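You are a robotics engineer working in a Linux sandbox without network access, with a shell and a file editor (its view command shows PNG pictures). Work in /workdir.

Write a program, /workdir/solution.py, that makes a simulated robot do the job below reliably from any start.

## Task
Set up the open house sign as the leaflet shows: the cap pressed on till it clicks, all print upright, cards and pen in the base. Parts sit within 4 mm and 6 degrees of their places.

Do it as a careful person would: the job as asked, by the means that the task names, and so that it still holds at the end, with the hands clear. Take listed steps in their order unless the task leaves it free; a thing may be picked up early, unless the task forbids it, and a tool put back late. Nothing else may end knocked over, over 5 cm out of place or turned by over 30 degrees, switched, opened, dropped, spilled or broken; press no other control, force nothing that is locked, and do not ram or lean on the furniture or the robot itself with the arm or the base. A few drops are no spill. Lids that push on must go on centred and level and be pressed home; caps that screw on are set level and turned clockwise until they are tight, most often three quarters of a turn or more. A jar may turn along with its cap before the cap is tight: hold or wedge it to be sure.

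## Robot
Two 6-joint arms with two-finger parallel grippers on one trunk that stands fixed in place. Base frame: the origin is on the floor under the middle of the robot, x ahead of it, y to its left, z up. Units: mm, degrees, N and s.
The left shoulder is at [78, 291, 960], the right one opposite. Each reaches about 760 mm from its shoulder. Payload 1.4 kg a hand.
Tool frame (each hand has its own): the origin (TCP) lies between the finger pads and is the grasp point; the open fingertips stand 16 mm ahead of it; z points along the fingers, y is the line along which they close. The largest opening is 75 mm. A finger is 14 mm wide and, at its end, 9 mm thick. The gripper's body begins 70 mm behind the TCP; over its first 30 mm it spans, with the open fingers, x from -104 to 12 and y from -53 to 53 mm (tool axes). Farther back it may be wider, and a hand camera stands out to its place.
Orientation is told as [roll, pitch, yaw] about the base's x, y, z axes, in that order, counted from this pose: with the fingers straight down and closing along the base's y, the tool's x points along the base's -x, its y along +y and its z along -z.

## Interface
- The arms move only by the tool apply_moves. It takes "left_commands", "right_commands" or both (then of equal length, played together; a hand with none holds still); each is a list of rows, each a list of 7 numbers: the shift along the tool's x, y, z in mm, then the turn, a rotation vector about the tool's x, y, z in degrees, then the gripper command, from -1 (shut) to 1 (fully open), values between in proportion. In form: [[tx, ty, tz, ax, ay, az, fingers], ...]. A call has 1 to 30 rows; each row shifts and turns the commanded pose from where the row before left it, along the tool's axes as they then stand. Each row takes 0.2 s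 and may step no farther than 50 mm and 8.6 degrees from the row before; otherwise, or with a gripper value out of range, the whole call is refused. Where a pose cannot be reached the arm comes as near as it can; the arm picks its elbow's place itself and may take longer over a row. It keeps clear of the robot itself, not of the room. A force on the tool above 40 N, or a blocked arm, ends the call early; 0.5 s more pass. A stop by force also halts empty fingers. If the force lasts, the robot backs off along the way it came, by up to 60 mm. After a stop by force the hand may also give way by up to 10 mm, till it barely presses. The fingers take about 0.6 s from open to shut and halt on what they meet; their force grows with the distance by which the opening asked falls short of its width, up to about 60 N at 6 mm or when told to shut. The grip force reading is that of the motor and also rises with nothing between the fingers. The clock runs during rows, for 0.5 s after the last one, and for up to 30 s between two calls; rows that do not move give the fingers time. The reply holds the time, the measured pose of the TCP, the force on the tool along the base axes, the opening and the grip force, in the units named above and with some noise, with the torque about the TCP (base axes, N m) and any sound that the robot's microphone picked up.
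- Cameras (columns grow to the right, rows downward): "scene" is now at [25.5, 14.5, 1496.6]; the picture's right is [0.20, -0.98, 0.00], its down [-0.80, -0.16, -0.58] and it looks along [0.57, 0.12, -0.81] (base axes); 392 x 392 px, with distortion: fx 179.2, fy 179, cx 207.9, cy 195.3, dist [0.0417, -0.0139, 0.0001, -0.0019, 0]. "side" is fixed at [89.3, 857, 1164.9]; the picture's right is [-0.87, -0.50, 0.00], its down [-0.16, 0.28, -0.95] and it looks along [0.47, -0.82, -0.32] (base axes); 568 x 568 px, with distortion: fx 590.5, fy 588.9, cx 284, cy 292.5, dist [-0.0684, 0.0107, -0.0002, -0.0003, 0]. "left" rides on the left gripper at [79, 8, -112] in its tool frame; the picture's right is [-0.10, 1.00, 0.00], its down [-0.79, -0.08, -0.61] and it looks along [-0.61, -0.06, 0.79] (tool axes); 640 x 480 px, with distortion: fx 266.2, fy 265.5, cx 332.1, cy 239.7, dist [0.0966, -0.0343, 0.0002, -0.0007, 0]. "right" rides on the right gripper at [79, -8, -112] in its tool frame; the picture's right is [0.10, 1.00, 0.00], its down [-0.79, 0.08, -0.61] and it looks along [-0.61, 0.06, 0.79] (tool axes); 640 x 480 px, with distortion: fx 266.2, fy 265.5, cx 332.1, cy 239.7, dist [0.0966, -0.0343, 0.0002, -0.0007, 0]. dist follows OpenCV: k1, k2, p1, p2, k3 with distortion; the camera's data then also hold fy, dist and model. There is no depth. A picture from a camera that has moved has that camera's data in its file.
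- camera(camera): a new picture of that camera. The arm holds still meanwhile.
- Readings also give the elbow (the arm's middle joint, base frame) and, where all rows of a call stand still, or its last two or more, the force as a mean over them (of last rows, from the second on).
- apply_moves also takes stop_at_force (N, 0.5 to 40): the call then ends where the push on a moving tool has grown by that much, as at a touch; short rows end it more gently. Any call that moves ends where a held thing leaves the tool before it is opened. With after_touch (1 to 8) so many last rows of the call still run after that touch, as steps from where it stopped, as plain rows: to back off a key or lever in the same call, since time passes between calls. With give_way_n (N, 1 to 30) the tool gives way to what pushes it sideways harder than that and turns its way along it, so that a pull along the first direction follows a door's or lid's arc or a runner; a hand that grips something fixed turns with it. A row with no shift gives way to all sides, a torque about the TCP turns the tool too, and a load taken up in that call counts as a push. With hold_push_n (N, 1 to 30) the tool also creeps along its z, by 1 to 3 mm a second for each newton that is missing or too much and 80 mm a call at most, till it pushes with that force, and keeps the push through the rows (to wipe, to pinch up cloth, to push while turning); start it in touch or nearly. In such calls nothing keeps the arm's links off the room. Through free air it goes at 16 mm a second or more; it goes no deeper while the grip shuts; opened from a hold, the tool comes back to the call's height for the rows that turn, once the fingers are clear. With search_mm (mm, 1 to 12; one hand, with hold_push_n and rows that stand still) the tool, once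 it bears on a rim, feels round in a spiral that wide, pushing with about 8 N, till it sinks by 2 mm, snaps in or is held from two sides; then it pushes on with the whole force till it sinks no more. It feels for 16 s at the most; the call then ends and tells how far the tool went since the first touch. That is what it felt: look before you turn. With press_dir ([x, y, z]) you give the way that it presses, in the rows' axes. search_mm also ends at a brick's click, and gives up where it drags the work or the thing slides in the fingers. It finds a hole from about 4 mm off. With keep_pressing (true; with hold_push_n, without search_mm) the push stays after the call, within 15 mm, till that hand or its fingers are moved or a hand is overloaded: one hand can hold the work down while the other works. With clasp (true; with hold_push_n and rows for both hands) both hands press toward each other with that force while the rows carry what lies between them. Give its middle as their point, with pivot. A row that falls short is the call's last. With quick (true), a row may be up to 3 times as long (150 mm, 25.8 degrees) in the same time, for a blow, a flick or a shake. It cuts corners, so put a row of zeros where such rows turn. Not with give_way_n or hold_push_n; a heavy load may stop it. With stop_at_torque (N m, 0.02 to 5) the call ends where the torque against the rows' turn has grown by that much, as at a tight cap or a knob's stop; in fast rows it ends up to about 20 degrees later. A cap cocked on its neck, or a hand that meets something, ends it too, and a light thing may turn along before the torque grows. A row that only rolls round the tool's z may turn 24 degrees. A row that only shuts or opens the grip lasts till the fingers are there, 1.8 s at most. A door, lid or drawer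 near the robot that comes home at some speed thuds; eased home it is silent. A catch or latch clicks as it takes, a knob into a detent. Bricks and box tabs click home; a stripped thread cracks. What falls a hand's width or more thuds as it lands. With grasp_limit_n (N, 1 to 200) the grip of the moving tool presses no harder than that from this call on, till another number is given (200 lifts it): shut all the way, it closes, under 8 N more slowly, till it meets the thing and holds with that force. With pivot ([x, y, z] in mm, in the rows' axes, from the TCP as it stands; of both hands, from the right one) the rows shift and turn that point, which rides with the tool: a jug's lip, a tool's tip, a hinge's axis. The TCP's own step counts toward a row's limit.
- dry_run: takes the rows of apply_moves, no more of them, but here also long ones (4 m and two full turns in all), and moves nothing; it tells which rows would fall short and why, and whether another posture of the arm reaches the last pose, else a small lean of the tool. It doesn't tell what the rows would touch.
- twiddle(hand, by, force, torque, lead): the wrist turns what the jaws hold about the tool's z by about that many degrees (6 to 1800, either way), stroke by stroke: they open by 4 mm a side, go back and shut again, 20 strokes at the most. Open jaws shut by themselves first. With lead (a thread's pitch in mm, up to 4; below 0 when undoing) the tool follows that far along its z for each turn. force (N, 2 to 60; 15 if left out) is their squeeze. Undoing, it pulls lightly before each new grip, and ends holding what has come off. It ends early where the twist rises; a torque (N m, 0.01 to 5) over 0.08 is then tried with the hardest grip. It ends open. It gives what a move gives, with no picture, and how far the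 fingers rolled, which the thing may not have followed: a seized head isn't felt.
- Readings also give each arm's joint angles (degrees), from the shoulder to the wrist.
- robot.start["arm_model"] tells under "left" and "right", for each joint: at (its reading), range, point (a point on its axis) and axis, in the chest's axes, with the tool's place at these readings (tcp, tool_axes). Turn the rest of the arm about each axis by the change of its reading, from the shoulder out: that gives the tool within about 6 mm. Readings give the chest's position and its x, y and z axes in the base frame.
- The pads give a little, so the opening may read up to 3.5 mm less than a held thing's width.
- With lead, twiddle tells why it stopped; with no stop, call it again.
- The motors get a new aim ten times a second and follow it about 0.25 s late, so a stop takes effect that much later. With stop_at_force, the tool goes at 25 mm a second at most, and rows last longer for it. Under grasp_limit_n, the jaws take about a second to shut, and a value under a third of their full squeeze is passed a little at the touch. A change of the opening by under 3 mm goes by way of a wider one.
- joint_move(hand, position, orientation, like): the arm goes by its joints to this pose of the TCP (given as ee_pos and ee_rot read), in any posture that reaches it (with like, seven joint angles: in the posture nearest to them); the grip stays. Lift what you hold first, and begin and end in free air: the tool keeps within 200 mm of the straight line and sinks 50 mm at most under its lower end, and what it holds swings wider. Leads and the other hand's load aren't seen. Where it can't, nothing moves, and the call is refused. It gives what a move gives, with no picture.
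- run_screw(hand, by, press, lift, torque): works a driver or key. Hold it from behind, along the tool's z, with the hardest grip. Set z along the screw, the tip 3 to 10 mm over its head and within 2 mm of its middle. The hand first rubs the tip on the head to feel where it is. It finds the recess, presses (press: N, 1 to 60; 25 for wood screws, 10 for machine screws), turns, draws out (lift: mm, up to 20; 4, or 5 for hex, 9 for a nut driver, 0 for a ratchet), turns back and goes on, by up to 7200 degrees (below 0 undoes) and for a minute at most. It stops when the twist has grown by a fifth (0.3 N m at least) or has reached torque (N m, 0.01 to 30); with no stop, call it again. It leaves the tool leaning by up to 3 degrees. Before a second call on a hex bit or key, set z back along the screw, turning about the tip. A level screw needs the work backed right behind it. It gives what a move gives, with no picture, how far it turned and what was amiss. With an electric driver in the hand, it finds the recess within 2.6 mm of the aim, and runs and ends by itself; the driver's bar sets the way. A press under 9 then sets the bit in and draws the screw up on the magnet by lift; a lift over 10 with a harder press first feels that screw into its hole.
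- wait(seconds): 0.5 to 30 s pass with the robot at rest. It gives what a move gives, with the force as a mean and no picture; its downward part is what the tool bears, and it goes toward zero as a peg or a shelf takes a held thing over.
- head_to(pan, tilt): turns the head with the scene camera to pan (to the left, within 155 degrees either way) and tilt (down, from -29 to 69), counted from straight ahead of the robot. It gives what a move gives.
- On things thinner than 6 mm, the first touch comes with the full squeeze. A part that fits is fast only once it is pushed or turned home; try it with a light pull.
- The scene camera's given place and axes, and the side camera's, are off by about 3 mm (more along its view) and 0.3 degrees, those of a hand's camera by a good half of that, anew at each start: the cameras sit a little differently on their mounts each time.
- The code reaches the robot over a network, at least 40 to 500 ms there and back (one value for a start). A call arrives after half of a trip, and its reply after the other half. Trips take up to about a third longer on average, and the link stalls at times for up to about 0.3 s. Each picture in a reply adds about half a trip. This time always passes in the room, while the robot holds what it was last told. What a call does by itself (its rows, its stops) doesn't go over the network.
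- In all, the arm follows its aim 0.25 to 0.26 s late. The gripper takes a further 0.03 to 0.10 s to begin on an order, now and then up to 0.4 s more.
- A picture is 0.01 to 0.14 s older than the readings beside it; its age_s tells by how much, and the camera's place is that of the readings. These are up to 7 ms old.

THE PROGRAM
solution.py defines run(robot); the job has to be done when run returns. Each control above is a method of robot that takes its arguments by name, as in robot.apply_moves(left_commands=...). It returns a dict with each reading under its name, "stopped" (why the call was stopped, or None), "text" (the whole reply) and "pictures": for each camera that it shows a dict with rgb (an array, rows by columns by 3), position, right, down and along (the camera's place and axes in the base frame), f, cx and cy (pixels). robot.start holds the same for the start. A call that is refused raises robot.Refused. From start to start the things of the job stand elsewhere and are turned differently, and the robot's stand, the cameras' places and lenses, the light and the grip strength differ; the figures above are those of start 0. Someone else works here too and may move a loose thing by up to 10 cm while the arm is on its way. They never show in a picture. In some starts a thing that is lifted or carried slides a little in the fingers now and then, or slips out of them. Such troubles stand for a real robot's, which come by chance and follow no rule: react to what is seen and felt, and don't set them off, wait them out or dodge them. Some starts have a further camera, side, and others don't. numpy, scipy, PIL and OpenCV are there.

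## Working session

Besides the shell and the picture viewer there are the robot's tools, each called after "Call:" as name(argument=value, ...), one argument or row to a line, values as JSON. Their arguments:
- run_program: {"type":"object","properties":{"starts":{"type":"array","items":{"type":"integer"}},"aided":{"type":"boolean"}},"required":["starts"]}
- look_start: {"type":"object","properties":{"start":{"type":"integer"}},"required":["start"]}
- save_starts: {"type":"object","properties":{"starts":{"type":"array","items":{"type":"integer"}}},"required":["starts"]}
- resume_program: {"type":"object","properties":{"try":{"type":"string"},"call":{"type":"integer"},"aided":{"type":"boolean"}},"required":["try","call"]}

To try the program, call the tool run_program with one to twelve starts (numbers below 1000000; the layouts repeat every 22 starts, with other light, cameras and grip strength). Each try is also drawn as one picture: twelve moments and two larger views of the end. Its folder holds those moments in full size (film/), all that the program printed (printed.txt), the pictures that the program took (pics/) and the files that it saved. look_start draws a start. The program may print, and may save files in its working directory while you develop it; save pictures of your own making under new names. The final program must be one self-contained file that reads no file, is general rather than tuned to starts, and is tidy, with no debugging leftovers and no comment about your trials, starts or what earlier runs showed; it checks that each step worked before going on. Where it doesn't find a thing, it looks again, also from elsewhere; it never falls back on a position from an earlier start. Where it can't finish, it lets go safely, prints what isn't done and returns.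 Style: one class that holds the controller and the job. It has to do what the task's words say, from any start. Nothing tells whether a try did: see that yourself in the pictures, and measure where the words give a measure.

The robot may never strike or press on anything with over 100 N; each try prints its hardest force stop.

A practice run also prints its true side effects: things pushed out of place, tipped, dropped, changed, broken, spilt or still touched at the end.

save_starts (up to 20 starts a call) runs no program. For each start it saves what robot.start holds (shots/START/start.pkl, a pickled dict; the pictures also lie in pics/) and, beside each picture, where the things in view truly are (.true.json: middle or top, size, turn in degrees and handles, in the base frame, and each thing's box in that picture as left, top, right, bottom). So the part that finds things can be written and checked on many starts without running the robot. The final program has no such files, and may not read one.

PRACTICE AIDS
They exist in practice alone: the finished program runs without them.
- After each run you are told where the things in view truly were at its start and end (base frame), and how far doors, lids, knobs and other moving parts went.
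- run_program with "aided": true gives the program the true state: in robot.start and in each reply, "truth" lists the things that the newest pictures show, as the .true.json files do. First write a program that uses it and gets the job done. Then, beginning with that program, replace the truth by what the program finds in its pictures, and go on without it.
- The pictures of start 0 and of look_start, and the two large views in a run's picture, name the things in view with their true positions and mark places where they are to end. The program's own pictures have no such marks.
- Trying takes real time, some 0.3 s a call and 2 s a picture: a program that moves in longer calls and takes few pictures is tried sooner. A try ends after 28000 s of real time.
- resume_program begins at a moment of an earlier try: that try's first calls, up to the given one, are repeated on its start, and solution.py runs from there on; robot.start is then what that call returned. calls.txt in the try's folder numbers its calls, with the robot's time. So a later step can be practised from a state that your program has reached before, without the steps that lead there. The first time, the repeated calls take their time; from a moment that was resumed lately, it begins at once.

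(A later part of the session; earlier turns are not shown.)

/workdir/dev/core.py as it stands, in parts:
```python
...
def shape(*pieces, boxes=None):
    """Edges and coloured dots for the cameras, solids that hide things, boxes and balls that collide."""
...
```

```bash
cd /workdir; cat src/c_vision.py src/d_job.py
```

```text
# ---------------------------------------------------------------- pictures

def project(picture, lens, points):
    """Pixels of points for a camera at the pose lens."""
    local = (points - lens[:3, 3]) @ lens[:3, :3]
    depth = np.maximum(local[..., 2], 1)
    x, y = local[..., 0] / depth, local[..., 1] / depth
    k1, k2, p1, p2 = picture['dist'][:4]
    r2 = np.minimum(x * x + y * y, 2.6)
    gain = 1 + r2 * (k1 + k2 * r2)
    return np.stack([picture['f'] * (x * gain + 2 * p1 * x * y + p2 * (r2 + 2 * x * x)) + picture['cx'],
                     picture['fy'] * (y * gain + 2 * p2 * x * y + p1 * (r2 + 2 * y * y)) + picture['cy']], -1)


def sight_lines(picture, lens, pixels):
    matrix = np.array([[picture['f'], 0, picture['cx']], [0, picture['fy'], picture['cy']], [0, 0, 1]])
    flat = cv2.undistortPoints(np.array(pixels, float).reshape(-1, 1, 2), matrix, np.array(picture['dist']))[:, 0]
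    return unit(np.c_[flat, np.ones(len(flat))] @ lens[:3, :3].T)


def inside_picture(picture, pixels, border=4):
    rows, columns = picture['rgb'].shape[:2]
    return (pixels > border).all(-1) & (pixels < (columns - 1 - border, rows - 1 - border)).all(-1)


def placed(solids, pose):
    normals = solids[..., :3] @ pose[:3, :3].T
    return np.concatenate([normals, (solids[..., 3] + normals @ pose[:3, 3])[..., None]], -1)


def hidden(eye, points, solids):
    """Whether one of the convex solids lies between the eye and each point."""
    blocked = np.zeros(len(points), bool)
    for planes in solids:
        slope = planes[:, :3] @ (points - eye).T
        at = (planes[:, 3] - .4 - planes[:, :3] @ eye)[:, None] / np.where(abs(slope) < 1e-9, 1e-9, slope)
        blocked |= np.where(slope < 0, at, 0).max(0).clip(0) < np.where(slope < 0, 1, at).min(0).clip(max=1)
    return blocked


def develop(picture):
    """Adds linear light, log colours and, for eight directions, the distance to the nearest edge."""
    rgb = picture['rgb'].astype(np.float32)
    picture['light'] = cv2.GaussianBlur((rgb / 255) ** 2.2, (0, 0), .6)
    soft = cv2.GaussianBlur(rgb, (0, 0), .7)
    red, green, blue = cv2.split(np.log(soft + 8))
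    picture['colour'] = np.dstack([(red + green + blue) / 3, red - green, green - blue])
    red, green, blue = cv2.split(np.log(soft + 25))
    tones = np.dstack([(red + green + blue) / 3, red - blue, (red + blue) / 2 - green])
    gx, gy = cv2.Sobel(tones, -1, 1, 0) / 8, cv2.Sobel(tones, -1, 0, 1) / 8
    xx, yy, xy = (gx * gx).sum(2), (gy * gy).sum(2), (gx * gy).sum(2)
    angle = np.arctan2(2 * xy, xx - yy) / 2
    size = 1000 * np.sqrt((xx + yy + np.hypot(xx - yy, 2 * xy)) / 2)
    edges = cv2.Canny((size * np.cos(angle)).astype(np.int16), (size * np.sin(angle)).astype(np.int16),
                      22, 40, L2gradient=True) > 0
    picture['distance'] = np.stack([
        cv2.distanceTransform(np.uint8(~(edges & (abs(np.sin(angle - k * np.pi / 8)) < .36))), cv2.DIST_L2, 3)
        for k in range(8)])
    return picture


def edge_samples(picture, lens, model, pose, solids):
    """Points on the model's visible edges: pixel, normal, edge number and pixels per twist of the pose."""
    eye = carry(inverse(pose), lens[:3, 3])
    a, b, radii = model.edges[:, :3], model.edges[:, 3:6], model.edges[:, 12:14]
    side = unit(np.cross(b - a, a - eye))
    a, b = a + side * radii[:, :1], b + side * radii[:, 1:]
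    counts = np.linalg.norm(np.cross(b - a, unit(a + b - 2 * eye)), axis=1) / np.linalg.norm((a + b) / 2 - eye, axis=1)
    counts = np.clip(np.round(counts * picture['f'] / 4.5), 0, 24).astype(int)
    which = np.repeat(np.arange(len(a)), counts)
    share = (np.arange(len(which)) - (counts.cumsum() - counts)[which] + .7) / (counts[which] + .4)
    local, along = a[which] + (b - a)[which] * share[:, None], unit(b - a)[which]
    rows, view = model.edges[which], unit(eye - local)
    one, two = (rows[:, 6:9] * view).sum(1), (rows[:, 9:12] * view).sum(1)
    shown = np.where(rows[:, 14] > 0, one * two < 0, (np.maximum(one, two) > .08) | (rows[:, 12] != 0))
    seen_from = inverse(pose) @ lens
    pixels = project(picture, seen_from, local)
    shown &= inside_picture(picture, pixels) & ((local - eye) @ seen_from[:3, 2] > 30)
    shown[shown] = ~hidden(lens[:3, 3], carry(pose, local[shown]), np.vstack([solids, placed(model.solids, pose)]))
    local, along, pixels = local[shown], along[shown], pixels[shown]
    slope = np.stack([(project(picture, seen_from, local + .1 * axis) - pixels) / .1 for axis in (X, Y, Z)], -1)
    tangent = unit(np.einsum('nik,nk->ni', slope, along))
    return Record(pixels=pixels, normal=np.c_[-tangent[:, 1], tangent[:, 0]], which=which[shown],
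                  slope=np.concatenate([slope, np.cross(local[:, None], slope)], -1))


def swarm(picture, samples, root, rng):
    """The twist, within the prior whose covariance is root root', that lays the samples on edges."""
    rows, columns = picture['rgb'].shape[:2]
    some = rng.permutation(len(samples.pixels))[:200]
    kind = np.round(np.arctan2(*samples.normal[some].T[::-1]) / (np.pi / 8)).astype(int) % 8
    weight = np.bincount(samples.which)[samples.which[some]] ** -.5
    slope = (samples.slope[some] @ root).reshape(-1, 6)
    stiffness = slope.T @ slope / len(slope)
    width = np.sqrt(np.trace(stiffness))
    tries = np.vstack([np.zeros(6), rng.normal(size=(3000 if width > 4 else 600, 6))])
    for blur in np.geomspace(max(width / 3, 1.8), 1.3, 6 if width > 4 else 3):
        at = np.rint(samples.pixels[some] + (tries @ slope.T).reshape(len(tries), -1, 2)).astype(int)
        gap = picture['distance'][kind, at[..., 1].clip(0, rows - 1), at[..., 0].clip(0, columns - 1)]
        score = 1 / (1 + (gap / blur) ** 2) @ weight / weight.sum() - .005 * (tries ** 2).sum(1)
        best = tries[np.argsort(-score)[:25]]
        scatter = np.linalg.cholesky(np.linalg.inv(stiffness * (2 / blur) ** 2 + 4 * np.eye(6)))
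        tries = np.vstack([best, best[rng.integers(0, 25, 800)] + rng.normal(size=(800, 6)) @ scatter.T])
    return root @ best[0]


def edge_offsets(picture, samples, reach):
    """For each sample, how far along its normal the picture has an edge, and how clear that is."""
    steps = np.arange(-reach - 1, reach + 1.01, .5)
    across = samples.pixels[:, None] + samples.normal[:, None] * steps[:, None]
    tangent = samples.normal[:, None, ::-1] * (1, -1)
    profile = np.mean([cv2.remap(picture['light'], np.float32(across + tangent * s), None, cv2.INTER_CUBIC,
                                 borderMode=cv2.BORDER_REPLICATE) for s in (-1.4, 0, 1.4)], 0)
    change = profile[:, 2:] - profile[:, :-2]
    change = np.linalg.norm(change - .4 * change.mean(2, keepdims=True), axis=2)
    change /= 2.2 * (profile.mean((1, 2))[:, None] + .006)
    before, here, after, steps = change[:, :-2], change[:, 1:-1], change[:, 2:], steps[2:-2]
    merit = ((here >= before) & (here > after) & (here > .015)) * here / (here + .05) * np.exp(-1.2 * (steps / reach) ** 2)
    best = np.arange(len(merit)), merit.argmax(1)
    before, here, after = before[best], here[best], after[best]
    return (steps[best[1]] + .25 * (before - after) / np.minimum(before - 2 * here + after, -1e-9),
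            (merit[best] > 0) * here / (here + .03))


def align(picture, lens, model, start, prior, solids, rng):
    """Fits the model's edges near the pose start; None if too little of it is in view."""
    pose, root, firmness = start, np.linalg.cholesky(prior), np.linalg.inv(prior)
    for share in (1, .3):
        samples = edge_samples(picture, lens, model, pose, solids)
        if len(samples.pixels) < 14:
            return None
        if share * np.sqrt(((samples.slope @ root) ** 2).sum(2).mean()) > 1:
            pose = pose @ motion(swarm(picture, samples, root * share, rng))
    for reach in (3, 2, 1.5, 1.5):
        samples = edge_samples(picture, lens, model, pose, solids)
        if len(samples.pixels) < 14:
            return None
        offsets, clarity = edge_offsets(picture, samples, reach)
        slope = np.einsum('ni,nik->nk', samples.normal, samples.slope)
        mates = np.bincount(samples.which)[samples.which]
        so_far, step = twist_of(inverse(start) @ pose), np.zeros(6)
        for scale in (reach / 2, reach / 3, reach / 3):
            weight = clarity / (1 + ((offsets - slope @ step) / scale) ** 2) ** 2 / (.3 ** 2 + .17 ** 2 * mates)
            information = slope.T * weight @ slope
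            step = np.linalg.solve(information + firmness, slope.T @ (weight * offsets) - firmness @ so_far)
        pose = pose @ motion(step)
    matched = (clarity > 0) & (abs(offsets - slope @ step) < .7)
    return Record(pose=pose, information=information, evidence=(information + firmness) @ (so_far + step),
                  quality=np.average(matched, weights=mates ** -.5), count=len(mates))


def colour_maps(picture, table_colour):
    """For each of the parts' colours, how well each pixel fits it, from 0 to 1."""
    relative = picture['colour'] - np.float32(table_colour)
    return np.stack([1 / (1 + ((((relative - np.float32(mean)) / np.float32(width)) ** 2).sum(2) / 4) ** 3)
                     for mean, width in COLOURS.values()])


def colour_score(picture, lens, maps, known, model, poses):
    """Up to 1 for poses whose dots have their colours and whose surroundings do not."""
    marks = model.dots
    eyes = carry(inverse(poses), lens[:3, 3])
    view = unit(eyes - model.centre)
    one, two = view @ marks[:, 3:6].T, view @ marks[:, 6:9].T
    inner = marks[:, 10] > 0
    counts = np.where(inner, one > .15, one * two < 0)
    pixels = np.rint(project(picture, lens, carry(poses, marks[:, :3]))).astype(int)
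    usable = inside_picture(picture, pixels, 0)
    pixels *= usable[..., None]
    usable &= ~known[pixels[..., 1], pixels[..., 0]]
    value = maps[marks[:, 9].astype(int), pixels[..., 1], pixels[..., 0]]
    value = np.where(usable, value, np.where(inner, .4, .15)) * counts
    mean = [value[:, kind].sum(1) / np.maximum(counts[:, kind].sum(1), 1) for kind in (inner, ~inner)]
    return mean[0] - mean[1]


def likely_poses(picture, lens, maps, known, model, rest, rng):
    """The best few places on the table, by colour, for a model that lies in the pose rest."""
    height = carry(rest, model.centre)[2]
    centred = shift(-carry(rest, model.centre) * (1, 1, 0)) @ rest
    hue = np.bincount(model.dots[:, 9].astype(int)).argmax()
    pixels = np.argwhere(((maps[hue] > .6) & ~known)[::2, ::2])[:, ::-1] * 2
    if not len(pixels):
        return []
    lines = sight_lines(picture, lens, pixels)
    spots = lens[:3, 3] + lines * ((TABLE + height - lens[2, 3]) / np.minimum(lines[:, 2:], -.05))
    spots = spots[(spots[:, 0] > 180) & (spots[:, 0] < 860) & (abs(spots[:, 1]) < 800), :2]
    if not len(spots):
        return []
    size = np.linalg.norm(np.ptp(model.corners, axis=0))
    spots = np.unique(np.round(spots / 7), axis=0) * 7
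    tries = np.c_[spots[rng.integers(0, len(spots), 5000)] + rng.normal(size=(5000, 2)) * 4, rng.uniform(0, 360, 5000)]
    for step in (12, 7, 4, 2.5, 1.5, 0):
        poses = shift(np.c_[tries[:, :2], np.full(len(tries), TABLE)]) @ turn(Z, tries[:, 2]) @ centred
        scores = colour_score(picture, lens, maps, known, model, poses)
        best, free = [], np.ones(len(tries), bool)
        while free.any() and len(best) < (12 if step > 3 else 5):
            best.append(np.flatnonzero(free)[scores[free].argmax()])
            gap = tries - tries[best[-1]]
            free &= (np.hypot(gap[:, 0], gap[:, 1]) > size / 5) | (np.cos(np.radians(gap[:, 2])) < .85)
        seeds = np.vstack([tries[best], tries[best[:3]] + (0, 0, 180)])
        noise = rng.normal(size=(80, len(seeds), 3)) * step * (1, 1, 130 / size)
        tries = np.vstack([seeds, *(seeds + noise)])
    return [(scores[i], poses[i]) for i in best]


# ---------------------------------------------------------------- how the parts lie, are held and are joined

def lying(name, attitude, height=0.):
    """The pose over the table's origin of a part that rests in this attitude."""
    return shift(Z * (height - carry(attitude, SHAPES[name].corners)[:, 2].min())) @ attitude


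UPRIGHT = np.eye(4)
ON_BACK = turn(X, -90)
AS_LAID_OUT = {'base': UPRIGHT, 'leaflet': turn(X, -30), 'panel': shift(6 * Z), 'strip': shift(6 * Z), 'arm': UPRIGHT,
               'post': lying('post', ON_BACK), 'cards': lying('cards', ON_BACK), 'pen': shift(16 * Z) @ ON_BACK,
               'cap': UPRIGHT}
STANDS = {'panel': ('holder', shift((0, -28, -6))), 'strip': ('holder', shift((0, 28, -6))),
          'pen': ('pen rest', shift((0, 16, 67)) @ inverse(ON_BACK))}


def pinches(across, width, spots, towards, tilts, past, room=12., cost=0., leans=(0,)):
    """Grasps that close along across; the fingers point towards, tilted, and end past each spot."""
    rows = []
    for spot, tilt, flip, lean in itertools.product(np.array(spots, float), tilts, (1, -1), leans):
        z = carry(turn(across, tilt), towards)
        grip = frame(spot + z * (past - FINGERTIP), z, np.cross(across * flip, z))
        leaning = shift(spot) @ turn(X, lean) @ shift(-spot) @ grip
        rows.append((grip, leaning, width, min(width + 2 * room, OPEN), cost + abs(lean) / 12))
    return rows


def grasp_table(name, *groups):
    grip, reach, width, opening, cost = map(np.array, zip(*itertools.chain(*groups)))
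    centres, radii = placed_balls(grip, opening)
    free = (box_distance(centres, SHAPES[name].boxes) - radii).min(1) > -.5
    return Record(grip=grip[free], reach=reach[free], width=width[free], opening=opening[free], cost=cost[free])


def placed_balls(tools, width):
    """Centres and radii of the hand's balls for poses of the tool and openings."""
    shut = hand_balls(0)
    sideways = np.multiply.outer(width, (hand_balls(1) - shut)[:, 1])
    return carry(tools, shut[:, :3]) + sideways[..., None] * tools[..., None, :3, 1], shut[:, 3]


ALL_ROUND = range(0, 360, 15)
GRASPS = {
    'base': grasp_table('base', pinches(Y, 16.2, [(-5, -46.9, 38)], -Z, range(-45, 46, 15), 10, room=4)),
    'post': grasp_table('post', *[pinches(across, 26, [(0, 0, z)], np.cross(across, Z), tilts, 9, cost=abs(z - 115) / 90)
                                  for across in (X, Y) for z in (85, 115, 145)
                                  for tilts in [[t + back for t in range(-40, 41, 10) for back in (0, 180)]]]),
    'arm': grasp_table('arm', pinches(Y, 32, [(0, 0, 20)], -Z, range(-70, 71, 10), 13),
                       pinches(Y, 14, [(100, 0, 13)], -Z, range(-60, 61, 15), 9, cost=1.)),
    'cap': grasp_table('cap', *[pinches(across, 36, [(0, 0, 19)], -Z, range(-60, 61, 10), 13) for across in (X, Y)]),
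    'panel': grasp_table('panel', pinches(X, 22, RINGS, Y, range(-50, 1, 10), 5, room=9)),
    'strip': grasp_table('strip', *[pinches(Y, 4, [(x, 0, 34)], -Z, range(-75, 76, 15), 9, room=8, cost=abs(x) / 150,
                                            leans=(0, 6, 12)) for x in (-45, 0, 45)]),
    'cards': grasp_table('cards', pinches(Z, 51, [(x, 0, 25.5) for x in (-28, 28)], Y, range(-30, 31, 15), 4.5),
                         pinches(Y, 16, [(x, 0, 39) for x in (-25, 0, 25)], -Z, range(-60, 61, 15), 9, room=8)),
    'pen': grasp_table('pen', pinches(X, 11.5, [(0, 0, z) for z in (65, 85)], Y, range(-40, 41, 10), 7)),
}


WEIGHT = {'base': 6., 'post': .8, 'arm': .5, 'cap': .15, 'panel': .6, 'strip': .2, 'cards': .5, 'pen': .2}
SURROUNDINGS = np.array([[(-300, -380, 0), (130, 380, 950)], [(880, -2000, 0), (2000, 2000, 2000)]], float)
PARKED = np.array([-45, 0, 90, 70, 90, 0.])
```

```bash
cd /workdir; cat src/e_class.py src/h_run.py
```

```text
class Setback(Exception):
    """A step did not work out."""


class SignSetter:
    def __init__(self, robot):
        self.robot = robot
        self.rng = np.random.default_rng(1)
        self.q, self.aim, self.width = {}, {}, {}
        self.opening = dict.fromkeys(HANDS, OPEN)
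        self.trail = {hand: np.array([-FRICTION, FRICTION]) for hand in HANDS}
        self.pose, self.held_by = {}, {}
        self.table_colour = {}
        self.start_filter()
        self.read(robot.start)

    # ------------------------------------------------------------ the estimate

    def start_filter(self):
        """The state holds the errors of each arm and camera, and a small twist for each thing."""
        bend = np.radians([[0] * 6, [.03, .05, .05, .3, .15, .15], [.12, 0, 0, .03, .17, .12]])
        bend_spread = np.radians([[2] * 6, [.02, .03, .03, .15, .12, .1], [.05] * 6])
        self.wobble = spread(.4, .1)
        priors = {('scene', 'lens'): (0, spread((3, 3, 5), .35))}
        for hand in HANDS:
            priors.update({(hand, 'joints'): (bend.ravel(), bend_spread.ravel()), (hand, 'stand'): (0, spread(9, .8)),
                           (hand, 'tool'): (0, spread(1, .4)), (hand, 'wobble'): (0, self.wobble),
                           (hand, 'lens'): (0, spread((1.2, 1.2, 2), .2))})
        priors.update({name: (0, np.zeros(6)) for name in SHAPES})
        ends = np.cumsum([len(sigma) for _, sigma in priors.values()])
        self.slot = {key: slice(end - len(priors[key][1]), end) for key, end in zip(priors, ends)}
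        self.state = np.concatenate([mean + 0 * sigma for mean, sigma in priors.values()])
        self.covariance = np.diag(np.concatenate([sigma ** 2 for _, sigma in priors.values()]))

    def error(self, *key):
        return self.state[self.slot[key]]

    def mounts(self, hand):
        """The errors before and after the arm's joints, as poses."""
        return (shift(SHOULDER[hand]) @ motion(self.error(hand, 'stand')) @ shift(-SHOULDER[hand]),
                motion(self.error(hand, 'tool') + self.error(hand, 'wobble')))

    def loads(self, hand, q, lag):
        """What bends the joints beyond their readings: a constant, the torque and the play."""
        tool, points, axes = chain(hand, q)
        torque = gravity_torque(points, axes, tool) - STIFFNESS * np.radians(lag)
        return np.stack(np.broadcast_arrays(1, torque, -np.clip(lag / FRICTION, -1, 1)), -2)

    def bend(self, hand, q, lag):
        return np.degrees((self.loads(hand, q, lag) * self.error(hand, 'joints').reshape(3, 6)).sum(-2))

    def lag(self, hand):
        return self.aim[hand] - self.q[hand]

    def true_chain(self, hand, q=None):
        """Like chain, for where the arm truly is at these readings or at the present ones."""
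        q = self.q[hand] if q is None else q
        stand, mount = self.mounts(hand)
        tool, points, axes = chain(hand, q + self.bend(hand, self.q[hand], self.lag(hand)))
        return stand @ tool @ mount, carry(stand, points), axes @ stand[:3, :3].T

    def tool(self, hand):
        return self.true_chain(hand)[0]

    def joints_for(self, hand, tools, exact=False):
        """Readings that put the tool truly at these poses, and the room left to the joints' limits."""
        stand, mount = self.mounts(hand)
        bent, stretch = solve_joints(hand, inverse(stand) @ tools @ inverse(mount))
        q = bent - self.bend(hand, self.q[hand], self.lag(hand))
        if exact:
            q = bent - self.bend(hand, q, self.lag(hand))
        return q, np.minimum(np.minimum(q - LIMITS[:, 0], LIMITS[:, 1] - q).min(-1), stretch / 2)

    def where(self, name):
        return self.tool(self.held_by[name]) @ self.pose[name] if name in self.held_by else self.pose[name]

    def things(self, *but):
        return {name: self.where(name) for name in self.pose if name not in but}

    def load_of(self, hand):
        return next((name for name, holder in self.held_by.items() if holder == hand), None)

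    def sensitivity(self, hand, key, pose):
        """The twist, in the base frame, per state of the thing at pose that rides on this hand, if any."""
        rates = np.zeros((6, len(self.state)))
        rates[:, self.slot[key]] = adjoint(pose)
        if hand in HANDS:
            tool, points, axes = self.true_chain(hand)
            screws = np.vstack([np.cross(points, axes).T, axes.T])
            rates[:, self.slot[hand, 'joints']] = np.hstack([screws * load for load in
                                                             self.loads(hand, self.q[hand], self.lag(hand))])
            rates[:, self.slot[hand, 'stand']] = adjoint(shift(SHOULDER[hand]))
            rates[:, self.slot[hand, 'tool']] = rates[:, self.slot[hand, 'wobble']] = adjoint(tool)
        return rates

    def loosen(self, names, about, sigma):
        """These things may have moved as one, by so much in the axes of the pose about."""
        root = np.zeros((len(self.state), 6))
        for name in names:
            root[self.slot[name]] = adjoint(inverse(self.where(name)) @ about) * sigma
        self.covariance += root @ root.T

    def middle(self, name):
        return shift(carry(self.where(name), SHAPES[name].centre))

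    def put(self, name, pose, sigma, hand=None):
        """Starts afresh on a thing: on the table, or at this pose in a hand."""
        self.pose[name] = pose
        self.held_by.pop(name, None)
        if hand:
            self.held_by[name] = hand
        self.covariance[self.slot[name]] = self.covariance[:, self.slot[name]] = 0
        self.loosen([name], self.tool(hand) @ shift(8 * Z) if hand else self.middle(name), sigma)

    def read(self, reply):
        """Takes in the readings; the tool's pose refines the rounded joint angles."""
        self.reply = reply
        for hand in HANDS:
            q = np.delete(reply[hand + '_joint angles'], 2)
            tool = chain(hand, q)[0]
            told = Rotation.from_euler('xyz', reply[hand + '_ee_rot'], degrees=True).as_matrix() @ FINGERS_DOWN
            miss = np.r_[reply[hand + '_ee_pos'] - tool[:3, 3], Rotation.from_matrix(told @ tool[:3, :3].T).as_rotvec()]
            noise = spread(.06, .03)
            rates = np.radians(jacobian(hand, q, tool[:3, 3])) / noise[:, None]
            q = q + np.linalg.solve(rates.T @ rates + np.eye(6) / .03 ** 2, rates.T @ (miss / noise))
            kept = np.exp(-np.linalg.norm(q - self.q.get(hand, q)) / 30)
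            slot = self.slot[hand, 'wobble']
            self.state[slot] *= kept
            self.covariance[slot] *= kept
            self.covariance[:, slot] *= kept
            self.covariance[slot, slot] += np.diag(self.wobble ** 2) * (1 - kept ** 2)
            self.q[hand], self.width[hand] = q, reply[hand + '_gripper_width']

    # ------------------------------------------------------------ seeing

    def snap(self, camera):
        picture = develop(dict(self.robot.camera(camera=camera)['pictures'][camera], camera=camera))
        told = frame(np.array(picture['position']), picture['along'], picture['right'])
        picture['mount'] = inverse(chain(camera, self.q[camera])[0]) @ told if camera in HANDS else told
        return picture

    def lens(self, picture):
        camera = picture['camera']
        mount = picture['mount'] @ motion(self.error(camera, 'lens'))
        return self.tool(camera) @ mount if camera in HANDS else mount

    def blinds(self, *but):
        """All the solids that can hide something."""
        hands = [placed(hand_solids(self.width[hand]), self.tool(hand)) for hand in HANDS]
        return np.vstack(hands + [placed(SHAPES[name].solids, pose) for name, pose in self.things(*but).items()])

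    def track(self, picture, name):
        """Fits one thing and corrects the estimate by it. Returns the fit's quality, or None if out of view."""
        camera, lens, pose = picture['camera'], self.lens(picture), self.where(name)
        rates = adjoint(inverse(pose)) @ (self.sensitivity(self.held_by.get(name), name, pose)
                                          - self.sensitivity(camera, (camera, 'lens'), lens))
        cross = self.covariance @ rates.T
        prior = rates @ cross + np.diag(spread(.01, .01) ** 2)
        fit = align(picture, lens, SHAPES[name], pose, prior, self.blinds(name), self.rng)
        if fit is None:
            return None
        if fit.quality > .5:
            gain = cross @ np.linalg.inv(np.eye(6) + fit.information @ prior)
            self.state += gain @ fit.evidence
            self.covariance -= gain @ fit.information @ cross.T
            self.covariance = (self.covariance + self.covariance.T) / 2
            for each in self.pose:
                self.pose[each] = self.pose[each] @ motion(self.state[self.slot[each]])
                self.state[self.slot[each]] = 0
        return fit.quality

    def look(self, camera, *last):
        """Takes a picture and tracks the parts in it, those named last. Returns it, with each fit's quality."""
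        picture = self.snap(camera)
        names = [name for name in GRASPS if name in self.pose and name not in last] + list(last)
        picture['quality'] = {name: self.track(picture, name) for name in names}
        return picture

    def prepare_search(self, picture):
        """Notes where the picture was taken and what hides the table, and makes its colour maps."""
        lens = picture['lens'] = self.lens(picture)
        rows, columns = picture['rgb'].shape[:2]
        grid = np.stack(np.meshgrid(np.arange(2, columns, 4), np.arange(2, rows, 4)), -1)
        lines = sight_lines(picture, lens, grid)
        picture['floor'] = lens[:3, 3] + lines * ((TABLE - 8 - lens[2, 3]) / np.minimum(lines[:, 2:], -.05))
        picture['hands'] = self.blinds(*self.pose)
        if picture['camera'] not in self.table_colour:
            x, y = picture['floor'][:, :2].T
            bare = (abs(x - 420) < 160) & (abs(y - 100) < 380) & ~hidden(lens[:3, 3], picture['floor'], picture['hands'])
            self.table_colour[picture['camera']] = np.median(picture['colour'][2::4, 2::4].reshape(-1, 3)[bare], 0)
        picture['maps'] = colour_maps(picture, self.table_colour[picture['camera']])
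        return picture

    def find(self, name, pictures, rests):
        """Searches the pictures for a thing that lies in one of the rests. Returns whether it was found."""
        model, candidates = SHAPES[name], []
        others = [placed(SHAPES[other].solids, pose) for other, pose in self.things(name, *self.held_by).items()]
        for picture in pictures:
            solids = np.vstack([picture['hands']] + others)
            rows, columns = picture['rgb'].shape[:2]
            known = hidden(picture['lens'][:3, 3], picture['floor'], solids).reshape(len(range(2, rows, 4)), -1)
            known = cv2.resize(np.uint8(known), (columns, rows), interpolation=cv2.INTER_NEAREST) > 0
            for rest in rests:
                candidates += [Record(score=score, pose=pose, picture=picture, solids=solids, known=known, rest=rest)
                               for score, pose in likely_poses(picture, picture['lens'], picture['maps'], known,
                                                               model, rest, self.rng)]
        candidates = sorted(candidates, key=lambda c: -c.score)[:8]
        for c in candidates:
            root = adjoint(inverse(c.pose) @ shift(carry(c.pose, model.centre))) * spread((5, 5, 2), (.7, .7, 4))
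            fit = align(c.picture, c.picture['lens'], model, c.pose, root @ root.T, c.solids, self.rng)
            c.score = 0
            if fit:
                c.pose = fit.pose
                c.score = fit.quality * fit.count / (fit.count + 10) * colour_score(
                    c.picture, c.picture['lens'], c.picture['maps'], c.known, model, c.pose[None])[0]
        best = max(candidates, key=lambda c: c.score, default=None)
        self.note_find(name, candidates)
        if best is None or best.score < .2:
            return False
        flat = (best.pose @ inverse(best.rest))[:3, :3]
        pose = shift(TABLE * Z) @ turn(Z, np.degrees(np.arctan2(flat[1, 0] - flat[0, 1], flat[0, 0] + flat[1, 1]))) @ best.rest
        pose = shift((carry(best.pose, model.centre) - carry(pose, model.centre)) * (1, 1, 0)) @ pose
        in_stand = name in STANDS and best.rest is AS_LAID_OUT[name]
        self.put(name, pose, spread((4, 4, .8), (1.5, 1.5, 2)) if in_stand else spread((4, 4, .2), (.05, .05, 2)))
        if in_stand:
            self.pose[STANDS[name][0]] = pose @ STANDS[name][1]
        return True

    def note_find(self, name, candidates):
        pass

    # ------------------------------------------------------------ moving

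    def take_over(self, hand):
        """Makes the commanded pose known by commanding the present one."""
        q = self.aim[hand] = self.q[hand]
        tool = chain(hand, q)[0]
        rot = Rotation.from_matrix(tool[:3, :3] @ FINGERS_DOWN).as_euler('xyz', degrees=True)
        self.read(self.robot.joint_move(hand=hand, position=tool[:3, 3].tolist(), orientation=rot.tolist(),
                                        like=np.insert(q, 2, 0).tolist()))

    def send(self, hand, aims, **options):
        """Commands these joint angles, one row each or more where a step is too long. False if stopped."""
        steps = [self.aim[hand]]
        for aim in np.clip(aims, LIMITS[:, 0] + .3, LIMITS[:, 1] - .3):
            mm, degrees = apart(chain(hand, steps[-1])[0], chain(hand, aim)[0])
            steps += list(np.linspace(steps[-1], aim, int(max(mm / 42, degrees / 7.2)) + 2)[1:])
        tools = chain(hand, np.array(steps))[0]
        rows = [(twist_of(step) / spread(1, 1)).tolist() + [2 * self.opening[hand] / OPEN - 1]
                for step in inverse(tools[:-1]) @ tools[1:]]
        for first in range(0, len(rows), 30):
            self.aim[hand] = steps[min(first + 30, len(rows))]
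            self.read(self.robot.apply_moves(**{hand + '_commands': rows[first:first + 30]}, **options))
            if self.reply['stopped']:
                self.aim[hand] = self.q[hand]
                return False
        return True

    def weight_aim(self, hand, q):
        """The degrees of aim that bear the weight of what the hand holds."""
        name = self.load_of(hand)
        if name is None:
            return 0 * q
        tool, points, axes = chain(hand, q)
        lever = carry(tool @ self.pose[name], SHAPES[name].centre)[..., None, :] - points
        return np.degrees((np.cross(lever, Z) * axes).sum(-1) * WEIGHT[name] / 1000 / STIFFNESS)

    def follow(self, hand, path, learn=True, extra=0):
        """Leads the joints along the path, aiming ahead by their friction. False if stopped."""
        start, joints = self.q[hand], np.arange(6)
        lead = np.clip(self.lag(hand) - self.weight_aim(hand, start), *self.trail[hand])
        anchor, aims = start, []
        for q in path:
            moving = abs(q - anchor) > .1
            lead = np.where(moving, self.trail[hand][(q > anchor) * 1, joints], lead)
            anchor = np.where(moving, q, anchor)
            aims.append(q + lead)
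        aims = np.array(aims + aims[-1:] * 2)
        borne = self.weight_aim(hand, aims)
        if not self.send(hand, aims + borne + extra):
            return False
        if learn:
            side = (lead > self.trail[hand].mean(0)) * 1
            surprise = np.clip(path[-1] - self.q[hand], -.6, .6) * (np.ptp(np.vstack([start, path]), axis=0) > .4)
            self.trail[hand] += .2 * surprise
            self.trail[hand][side, joints] += .25 * surprise
        return True

    def drive(self, hand, path, **options):
        if not self.follow(hand, path, **options):
            raise Setback(self.reply['stopped'])

    def glide(self, hand, goal):
        """Goes straight in joint space, starting and ending gently."""
        start = self.q[hand]
        mm, degrees = apart(chain(hand, start)[0], chain(hand, goal)[0])
        pace = .7 if self.load_of(hand) else 1.
        rows = int(max(mm / 28, degrees / 5, abs(goal - start).max() / 5) / pace) + 2
        share = np.interp(np.arange(1, rows + 1) / rows, (0, .2, .8, 1), (0, .12, .88, 1))
        self.drive(hand, start + (goal - start) * share[:, None])

    def line(self, hand, goal, step=8.):
        """Joint angles along the straight way of the tool to the goal."""
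        start = self.tool(hand)
        way = twist_of(inverse(start) @ goal)
        rows = int(max(np.linalg.norm(way[:3]) / step, np.degrees(np.linalg.norm(way[3:])) / 2.5)) + 1
        path, room = self.joints_for(hand, np.array([start @ motion(way * (i + 1) / rows) for i in range(rows)]), True)
        if room.min() < -.5:
            raise Setback('the way is out of reach')
        return path

    def slide(self, hand, goal, step=8., **options):
        self.drive(hand, self.line(hand, goal, step), **options)

    def settle(self, hand, goal, point=(0, 0, 0), within=1., lever=50., upright=1., away=Z):
        """Brings a point of the tool's frame to its goal in spite of the joints' sticking.

        Each round strokes anew only the joints that promise the least remaining error; they draw
        back in the direction away first. Errors of angle count as at the end of the lever.
        """
        weights = np.r_[1, 1, upright, [lever] * 3]
        subsets = np.array(list(itertools.product((0, 1), repeat=6)))
        for _ in range(9):
            tool, q = self.tool(hand), self.q[hand]
            spot = carry(tool, point)
            miss = weights * np.r_[carry(goal, point) - spot, twist_of(goal @ inverse(tool))[3:]]
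            if np.linalg.norm(miss) < within:
                return True
            rates = np.radians(jacobian(hand, q + self.bend(hand, q, self.lag(hand)), spot))
            partial = weights[:, None] * rates * subsets[:, None, :]
            steps = np.linalg.solve(np.swapaxes(partial, 1, 2) @ partial + .02 * np.eye(6),
                                    (miss @ partial)[..., None])[..., 0]
            left = ((miss - np.einsum('sij,sj->si', partial, steps)) ** 2).sum(1) + .13 ** 2 * (partial ** 2).sum((1, 2))
            best = 1 + left[1:].argmin()
            step, short = steps[best], (subsets[best] > 0) & (abs(steps[best]) < .45)
            back = q + short * (step + .65 * np.where(away @ rates[:3] < 0, -1, 1))
            self.drive(hand, [back] * 2 * int(short.any()) + [(back + q + step) / 2, q + step])
        return False

    def grip(self, hand, opening, **options):
        self.opening[hand] = opening
        self.send(hand, [self.aim[hand]] * 3, **options)

    # ------------------------------------------------------------ keeping clear

    def gap(self, centres, radii, things):
        """The least distance of each set of balls from the table, the robot's trunk and these things."""
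        nearest = np.minimum(centres[..., 2] - TABLE, box_distance(centres, SURROUNDINGS))
        for name, pose in things.items():
            nearest = np.minimum(nearest, box_distance(carry(inverse(pose), centres), SHAPES[name].boxes))
        return (nearest - radii).min(-1)

    def body(self, hand, q):
        """Centres and radii of the balls of arm and hand."""
        tool, points, _ = self.true_chain(hand, q)
        (fist, fist_radii), (arm, arm_radii) = placed_balls(tool, max(self.opening[hand], self.width[hand])), arm_balls(points)
        return np.concatenate([fist, arm], -2), np.r_[fist_radii, arm_radii], tool

    def clearance(self, hand, q, others=None):
        """The least distance of the arm and its load, at joint angles q, from everything else."""
        centres, radii, tool = self.body(hand, q)
        load = self.load_of(hand)
        if load:
            points = carry(tool @ self.pose[load], SHAPES[load].points)
            centres, radii = np.concatenate([centres, points], -2), np.r_[radii, np.zeros(points.shape[-2])]
        nearest = self.gap(centres, radii, self.things(load))
        for other_q in [self.q[OTHER[hand]]] if others is None else others:
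            theirs, their_radii, _ = self.body(OTHER[hand], other_q)
            squares = (centres ** 2).sum(-1)[..., None] + (theirs ** 2).sum(-1) - 2 * centres @ theirs.T
            nearest = np.minimum(nearest, (np.sqrt(squares.clip(0)) - radii[:, None] - their_radii).min((-1, -2)))
        return nearest

    def route(self, hand, goal):
        """Joint angles to pass on a free way to the goal, or None."""
        start = self.q[hand]
        ends = self.clearance(hand, np.array([start, goal]))

        def free(a, b):
            q = np.linspace(a, b, int(abs(b - a) @ (1, 1, .7, .4, .4, .2) / 2) + 3)
            near = [np.minimum(end, 25) - 2 + .25 * abs(q - at) @ (1, 1, .7, .4, .4, .2)
                    for end, at in zip(ends, (start, goal))]
            return (self.clearance(hand, q) > np.minimum(np.minimum(*near), 22)).all()

        if free(start, goal):
            return [goal]
        for scatter in (8, 18, 35):
            vias = start + (goal - start) * self.rng.uniform(-.1, 1.1, (400, 1))
            vias += self.rng.normal(size=(400, 6)) * scatter * (.7, 1, 1, 1.5, 1, .5)
            vias = np.clip(vias, LIMITS[:, 0] + (4, 4, 30, 4, 4, 4), LIMITS[:, 1] - 4)
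            vias = vias[self.clearance(hand, vias) > 25]
            vias = vias[np.argsort(np.linalg.norm(vias - start, axis=1) + np.linalg.norm(vias - goal, axis=1))][:60]
            firsts = []
            for via in vias:
                if free(start, via):
                    if free(via, goal):
                        return [via, goal]
                    firsts.append(via)
            lasts = [via for via in vias if free(via, goal)] if firsts else []
            for a, b in itertools.product(firsts[:6], lasts[:6]):
                if free(a, b):
                    return [a, b, goal]
        return None

    def travel(self, hand, goal):
        """Goes to these joint angles by a free way; the other hand makes room if it has to."""
        way = self.route(hand, goal)
        if way is None and not self.load_of(OTHER[hand]) and self.park(OTHER[hand]):
            way = self.route(hand, goal)
        if way is None:
            raise Setback('no free way')
        for q in way:
            self.glide(hand, q)

    def park(self, hand):
        """Takes the hand aside. Returns whether it moved."""
        way = None if abs(self.q[hand] - PARKED).max() < 5 else self.route(hand, PARKED)
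        for q in way or []:
            self.glide(hand, q)
        return way is not None

    # ------------------------------------------------------------ the job

    def survey(self, hand):
        """Pictures of this hand's side of the table from above."""
        pictures = []
        for x, y, z, tilt in ((330, 400, 1000, 0), (370, 380, 1020, 22), (370, 170, 1020, 22), (330, 150, 1000, 0)):
            y = 60 - SIDE[hand] * (y - 60)
            tool = frame(np.array([x, y, z]), carry(turn(Y, -tilt), -Z), -X)
            self.travel(hand, self.joints_for(hand, tool)[0])
            pictures.append(self.prepare_search(self.look(hand)))
        self.park(hand)
        return pictures

    def find_everything(self):
        for hand in HANDS:
            self.take_over(hand)
        for hand in HANDS:
            self.park(hand)
        self.read(self.robot.head_to(pan=12, tilt=52))
        overview = [self.prepare_search(self.snap('scene'))]
        for name in ('leaflet', 'base'):
            self.find(name, overview, [AS_LAID_OUT[name]])
        pictures = self.survey('left') + self.survey('right')
        for name, rest in AS_LAID_OUT.items():
            if name != 'leaflet':
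                self.find(name, pictures, [rest])


def run(robot):
    SignSetter(robot).find_everything()
```

```bash
cd /workdir; cat dev/dbg.py solution.py tools/build.sh; ls tools dev; ls runs/013_start0 runs/013_start0/ov; cat tools/mont.py
```

```text
import sys,pickle,time,os
sys.path.insert(0,'/workdir/dev')
from core import *
import core
np.set_printoptions(precision=1,suppress=True,linewidth=200)
NAMES={'sign base':('base',[0,0,19]),'sign post':('post',[0,0,127.5]),'sign arm':('arm',[82.5,-6,23]),'post cap':('cap',[0,0,18]),'sign panel':('panel',[0,0,69]),'open house strip':('strip',[0,0,21]),'business card pack':('cards',[0,0,25.5]),'pen':('pen',[0,0,67])}
def yaw(M): return np.degrees(np.arctan2(M[1,0],M[0,0]))
def overlay(s,p,lens=None,sc=1):
    im=cv2.resize(p['rgb'][...,::-1],None,fx=sc,fy=sc,interpolation=cv2.INTER_CUBIC).copy()
    lens=s.lens(p) if lens is None else lens
    for n,M in s.things().items():
        if not len(SHAPES[n].edges): continue
        e=edge_samples(p,lens,SHAPES[n],M,s.blinds(n))
        if not len(e.pixels): continue
        o,c=edge_offsets(p,e,1.5)
        for u,g in zip(e.pixels,(c>0)&(abs(o)<.7)):
            x,y=np.rint((u+.5)*sc-.5).astype(int); im[y,x]=(0,255,0) if g else (255,0,255)
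            if sc>1: im[y:y+2,x:x+2]=im[y,x]
    return im[::-1,::-1] if p['camera']!='scene' else im
class Link:
    def __init__(s,r,log): s.r=r;s.n=0;s.log=log;s.start=r.start;s.Refused=getattr(r,'Refused',Exception);s.truth={};s.t=0;s.take(r.start)
    def take(s,x):
        for t in x.get('truth') or []:
            if t['name'] in NAMES: s.truth[NAMES[t['name']][0]]=dict(t,n=s.n)
        s.t=x.get('time_s',s.t)
    def __getattr__(s,k):
        f=getattr(s.r,k)
        def g(**kw):
            s.n+=1;x=f(**kw);s.take(x)
            odd=[l for l in x['text'].split('\n') if not l.startswith(('left','right','time_s','chest','head pan','truth')) and l.strip()] if k!='camera' else []
            if odd or x.get('stopped'): s.log('REPLY',k,x.get('stopped'),[l[:200] for l in odd[:3]])
            return x
        return g
class Debug(SignSetter):
    def __init__(s,robot):
        s.file=open('log.txt','w');s.t0=time.time();s.cpu=time.process_time();os.makedirs('ov',exist_ok=True);s.robot=None
        super().__init__(Link(robot,s.log))
    def log(s,*a):
        print('[%d]'%(s.robot.n if s.robot else 0),*a,file=s.file,flush=True)
    def snapshot(s): return {k:v for k,v in s.__dict__.items() if k not in('robot','file','t0','cpu')}
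    def save(s,tag): pickle.dump(s.snapshot(),open('state_%s.pkl'%tag,'wb'));s.log('SAVED',tag)
    def load(s,path): s.__dict__.update(pickle.load(open(path,'rb')))
    def versus(s,n):
        t=s.robot.truth.get(n)
        if not t or n not in s.pose or t['n']<s.robot.n: return ''
        c=[v[1] for v in NAMES.values() if v[0]==n][0];M=s.where(n)
        return str(carry(M,c)-t['centre'])
    def snap(s,camera):
        s.before=pickle.dumps(s.snapshot_light());p=super().snap(camera)
        pickle.dump((s.before,{k:v for k,v in p.items() if k not in('light','colour','distance','rgb')}),open('ov/%03d.pkl'%s.robot.n,'wb'))
        cv2.imwrite('ov/%03d_raw.png'%s.robot.n,p['rgb'][...,::-1]);return p
    def snapshot_light(s): return {k:v for k,v in s.snapshot().items() if k not in('before','reply')}
    def look(s,camera,*last):
        p=super().look(camera,*last)
        s.log('look',camera,' '.join('%s%s %.2f%s'%('*'*(n in last),n,q,s.versus(n) if n in last else '') for n,q in p['quality'].items() if q is not None))
        cv2.imwrite('ov/%03d.png'%s.robot.n,overlay(s,p,sc=2));return p
    def note_find(s,name,c):
        s.log('find',name,' '.join('%.2f(%d,%d,%d)'%(x.score,*carry(x.pose,SHAPES[name].centre)[:2],yaw(x.pose)) for x in sorted(c,key=lambda x:-x.score)[:8]))
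    def settle(s,hand,goal,point=(0,0,0),*a,**k):
        n=s.robot.n;r=super().settle(hand,goal,point,*a,**k);t=s.tool(hand)
        s.log('settle',hand,r,s.robot.n-n,carry(t,point)-carry(goal,point),np.degrees(twist_of(t@inverse(goal))[3:]));return r
    def end(s): s.log('END real %.0f cpu %.0f sim %.0f'%(time.time()-s.t0,time.process_time()-s.cpu,s.robot.t))
import sys; sys.path.insert(0,'/workdir/dev')
from dbg import *
def run(robot):
    s=Debug(robot)
    try:
        s.find_everything(); s.save('found')
        for n in GRASPS:
            if n in s.pose and n in s.robot.truth:
                t=s.robot.truth[n];c=[v[1] for v in NAMES.values() if v[0]==n][0];M=s.where(n);s.log(n,carry(M,c)-t['centre'],'%.0f'%(yaw(M)-t['yaw']))
    finally: s.end()
#!/bin/sh
cd /workdir; cat src/[a-z]_*.py > dev/core.py
dev:
__pycache__
aik.py
core.py
ctl0.py
dbg.py
e1.py
e2.py
e3.py
kin.py
vis0.py
x0.py

tools:
ba.py
ba2.py
build.sh
col.py
lay.py
leaf.py
mont.py
rect.py
t1.py
t2.py
t3.py
t4.py
t5.py
t6.py
t7.py
runs/013_start0:
calls.txt
film
film.png
log.txt
ov
pics
printed.txt
solution.py
state_found.pkl

runs/013_start0/ov:
006.pkl
006_raw.png
008.pkl
008.png
008_raw.png
010.pkl
010.png
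010_raw.png
012.pkl
012.png
012_raw.png
014.pkl
014.png
014_raw.png
017.pkl
017.png
017_raw.png
019.pkl
019.png
019_raw.png
021.pkl
021.png
021_raw.png
023.pkl
023.png
023_raw.png
import pickle,sys,cv2,numpy as np
# mont.py run crop(x0,y0,x1,y1) scale cols idx...
run=sys.argv[1]; x0,y0,x1,y1=map(int,sys.argv[2].split(',')); sc=float(sys.argv[3]); cols=int(sys.argv[4]); idx=list(map(int,sys.argv[5:]))
S,sh=pickle.load(open(f'runs/{run}/log.pkl','rb'))[:2]
t=[]
for i in idx:
    im=sh[i]['pic']['rgb']; 
    if im.shape[:2]!=(480,640): im=cv2.resize(im,(640,480))
    im=im[y0:y1,x0:x1][::-1,::-1,::-1]
    im=cv2.resize(im,None,fx=sc,fy=sc,interpolation=cv2.INTER_CUBIC); cv2.putText(im,str(i),(4,18),0,.6,(0,255,255),2); t.append(im)
while len(t)%cols: t.append(t[0]*0)
cv2.imwrite('view/a.png',np.vstack([np.hstack(t[i:i+cols]) for i in range(0,len(t),cols)]))
```

```bash
cd /workdir; cat > tools/m.py <<'EOF'
import sys,cv2,numpy as np
# m.py cols width files...
cols=int(sys.argv[1]);w=int(sys.argv[2]);t=[]
for f in sys.argv[3:]:
    im=cv2.imread(f)
    if '_raw' in f and im.shape[1]==640: im=im[::-1,::-1]
    im=cv2.resize(im,(w,w*3//4),interpolation=cv2.INTER_AREA if im.shape[1]>w else cv2.INTER_CUBIC);cv2.putText(im,f.split('/')[-1][:-4],(4,18),0,.6,(0,255,255),2);t.append(im)
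while len(t)%cols: t.append(t[0]*0)
cv2.imwrite('view/a.png',np.vstack([np.hstack(t[i:i+cols]) for i in range(0,len(t),cols)]))
EOF
python3 tools/m.py 3 640 runs/013_start14/ov/*_raw.png
```

```text
(no output)
```

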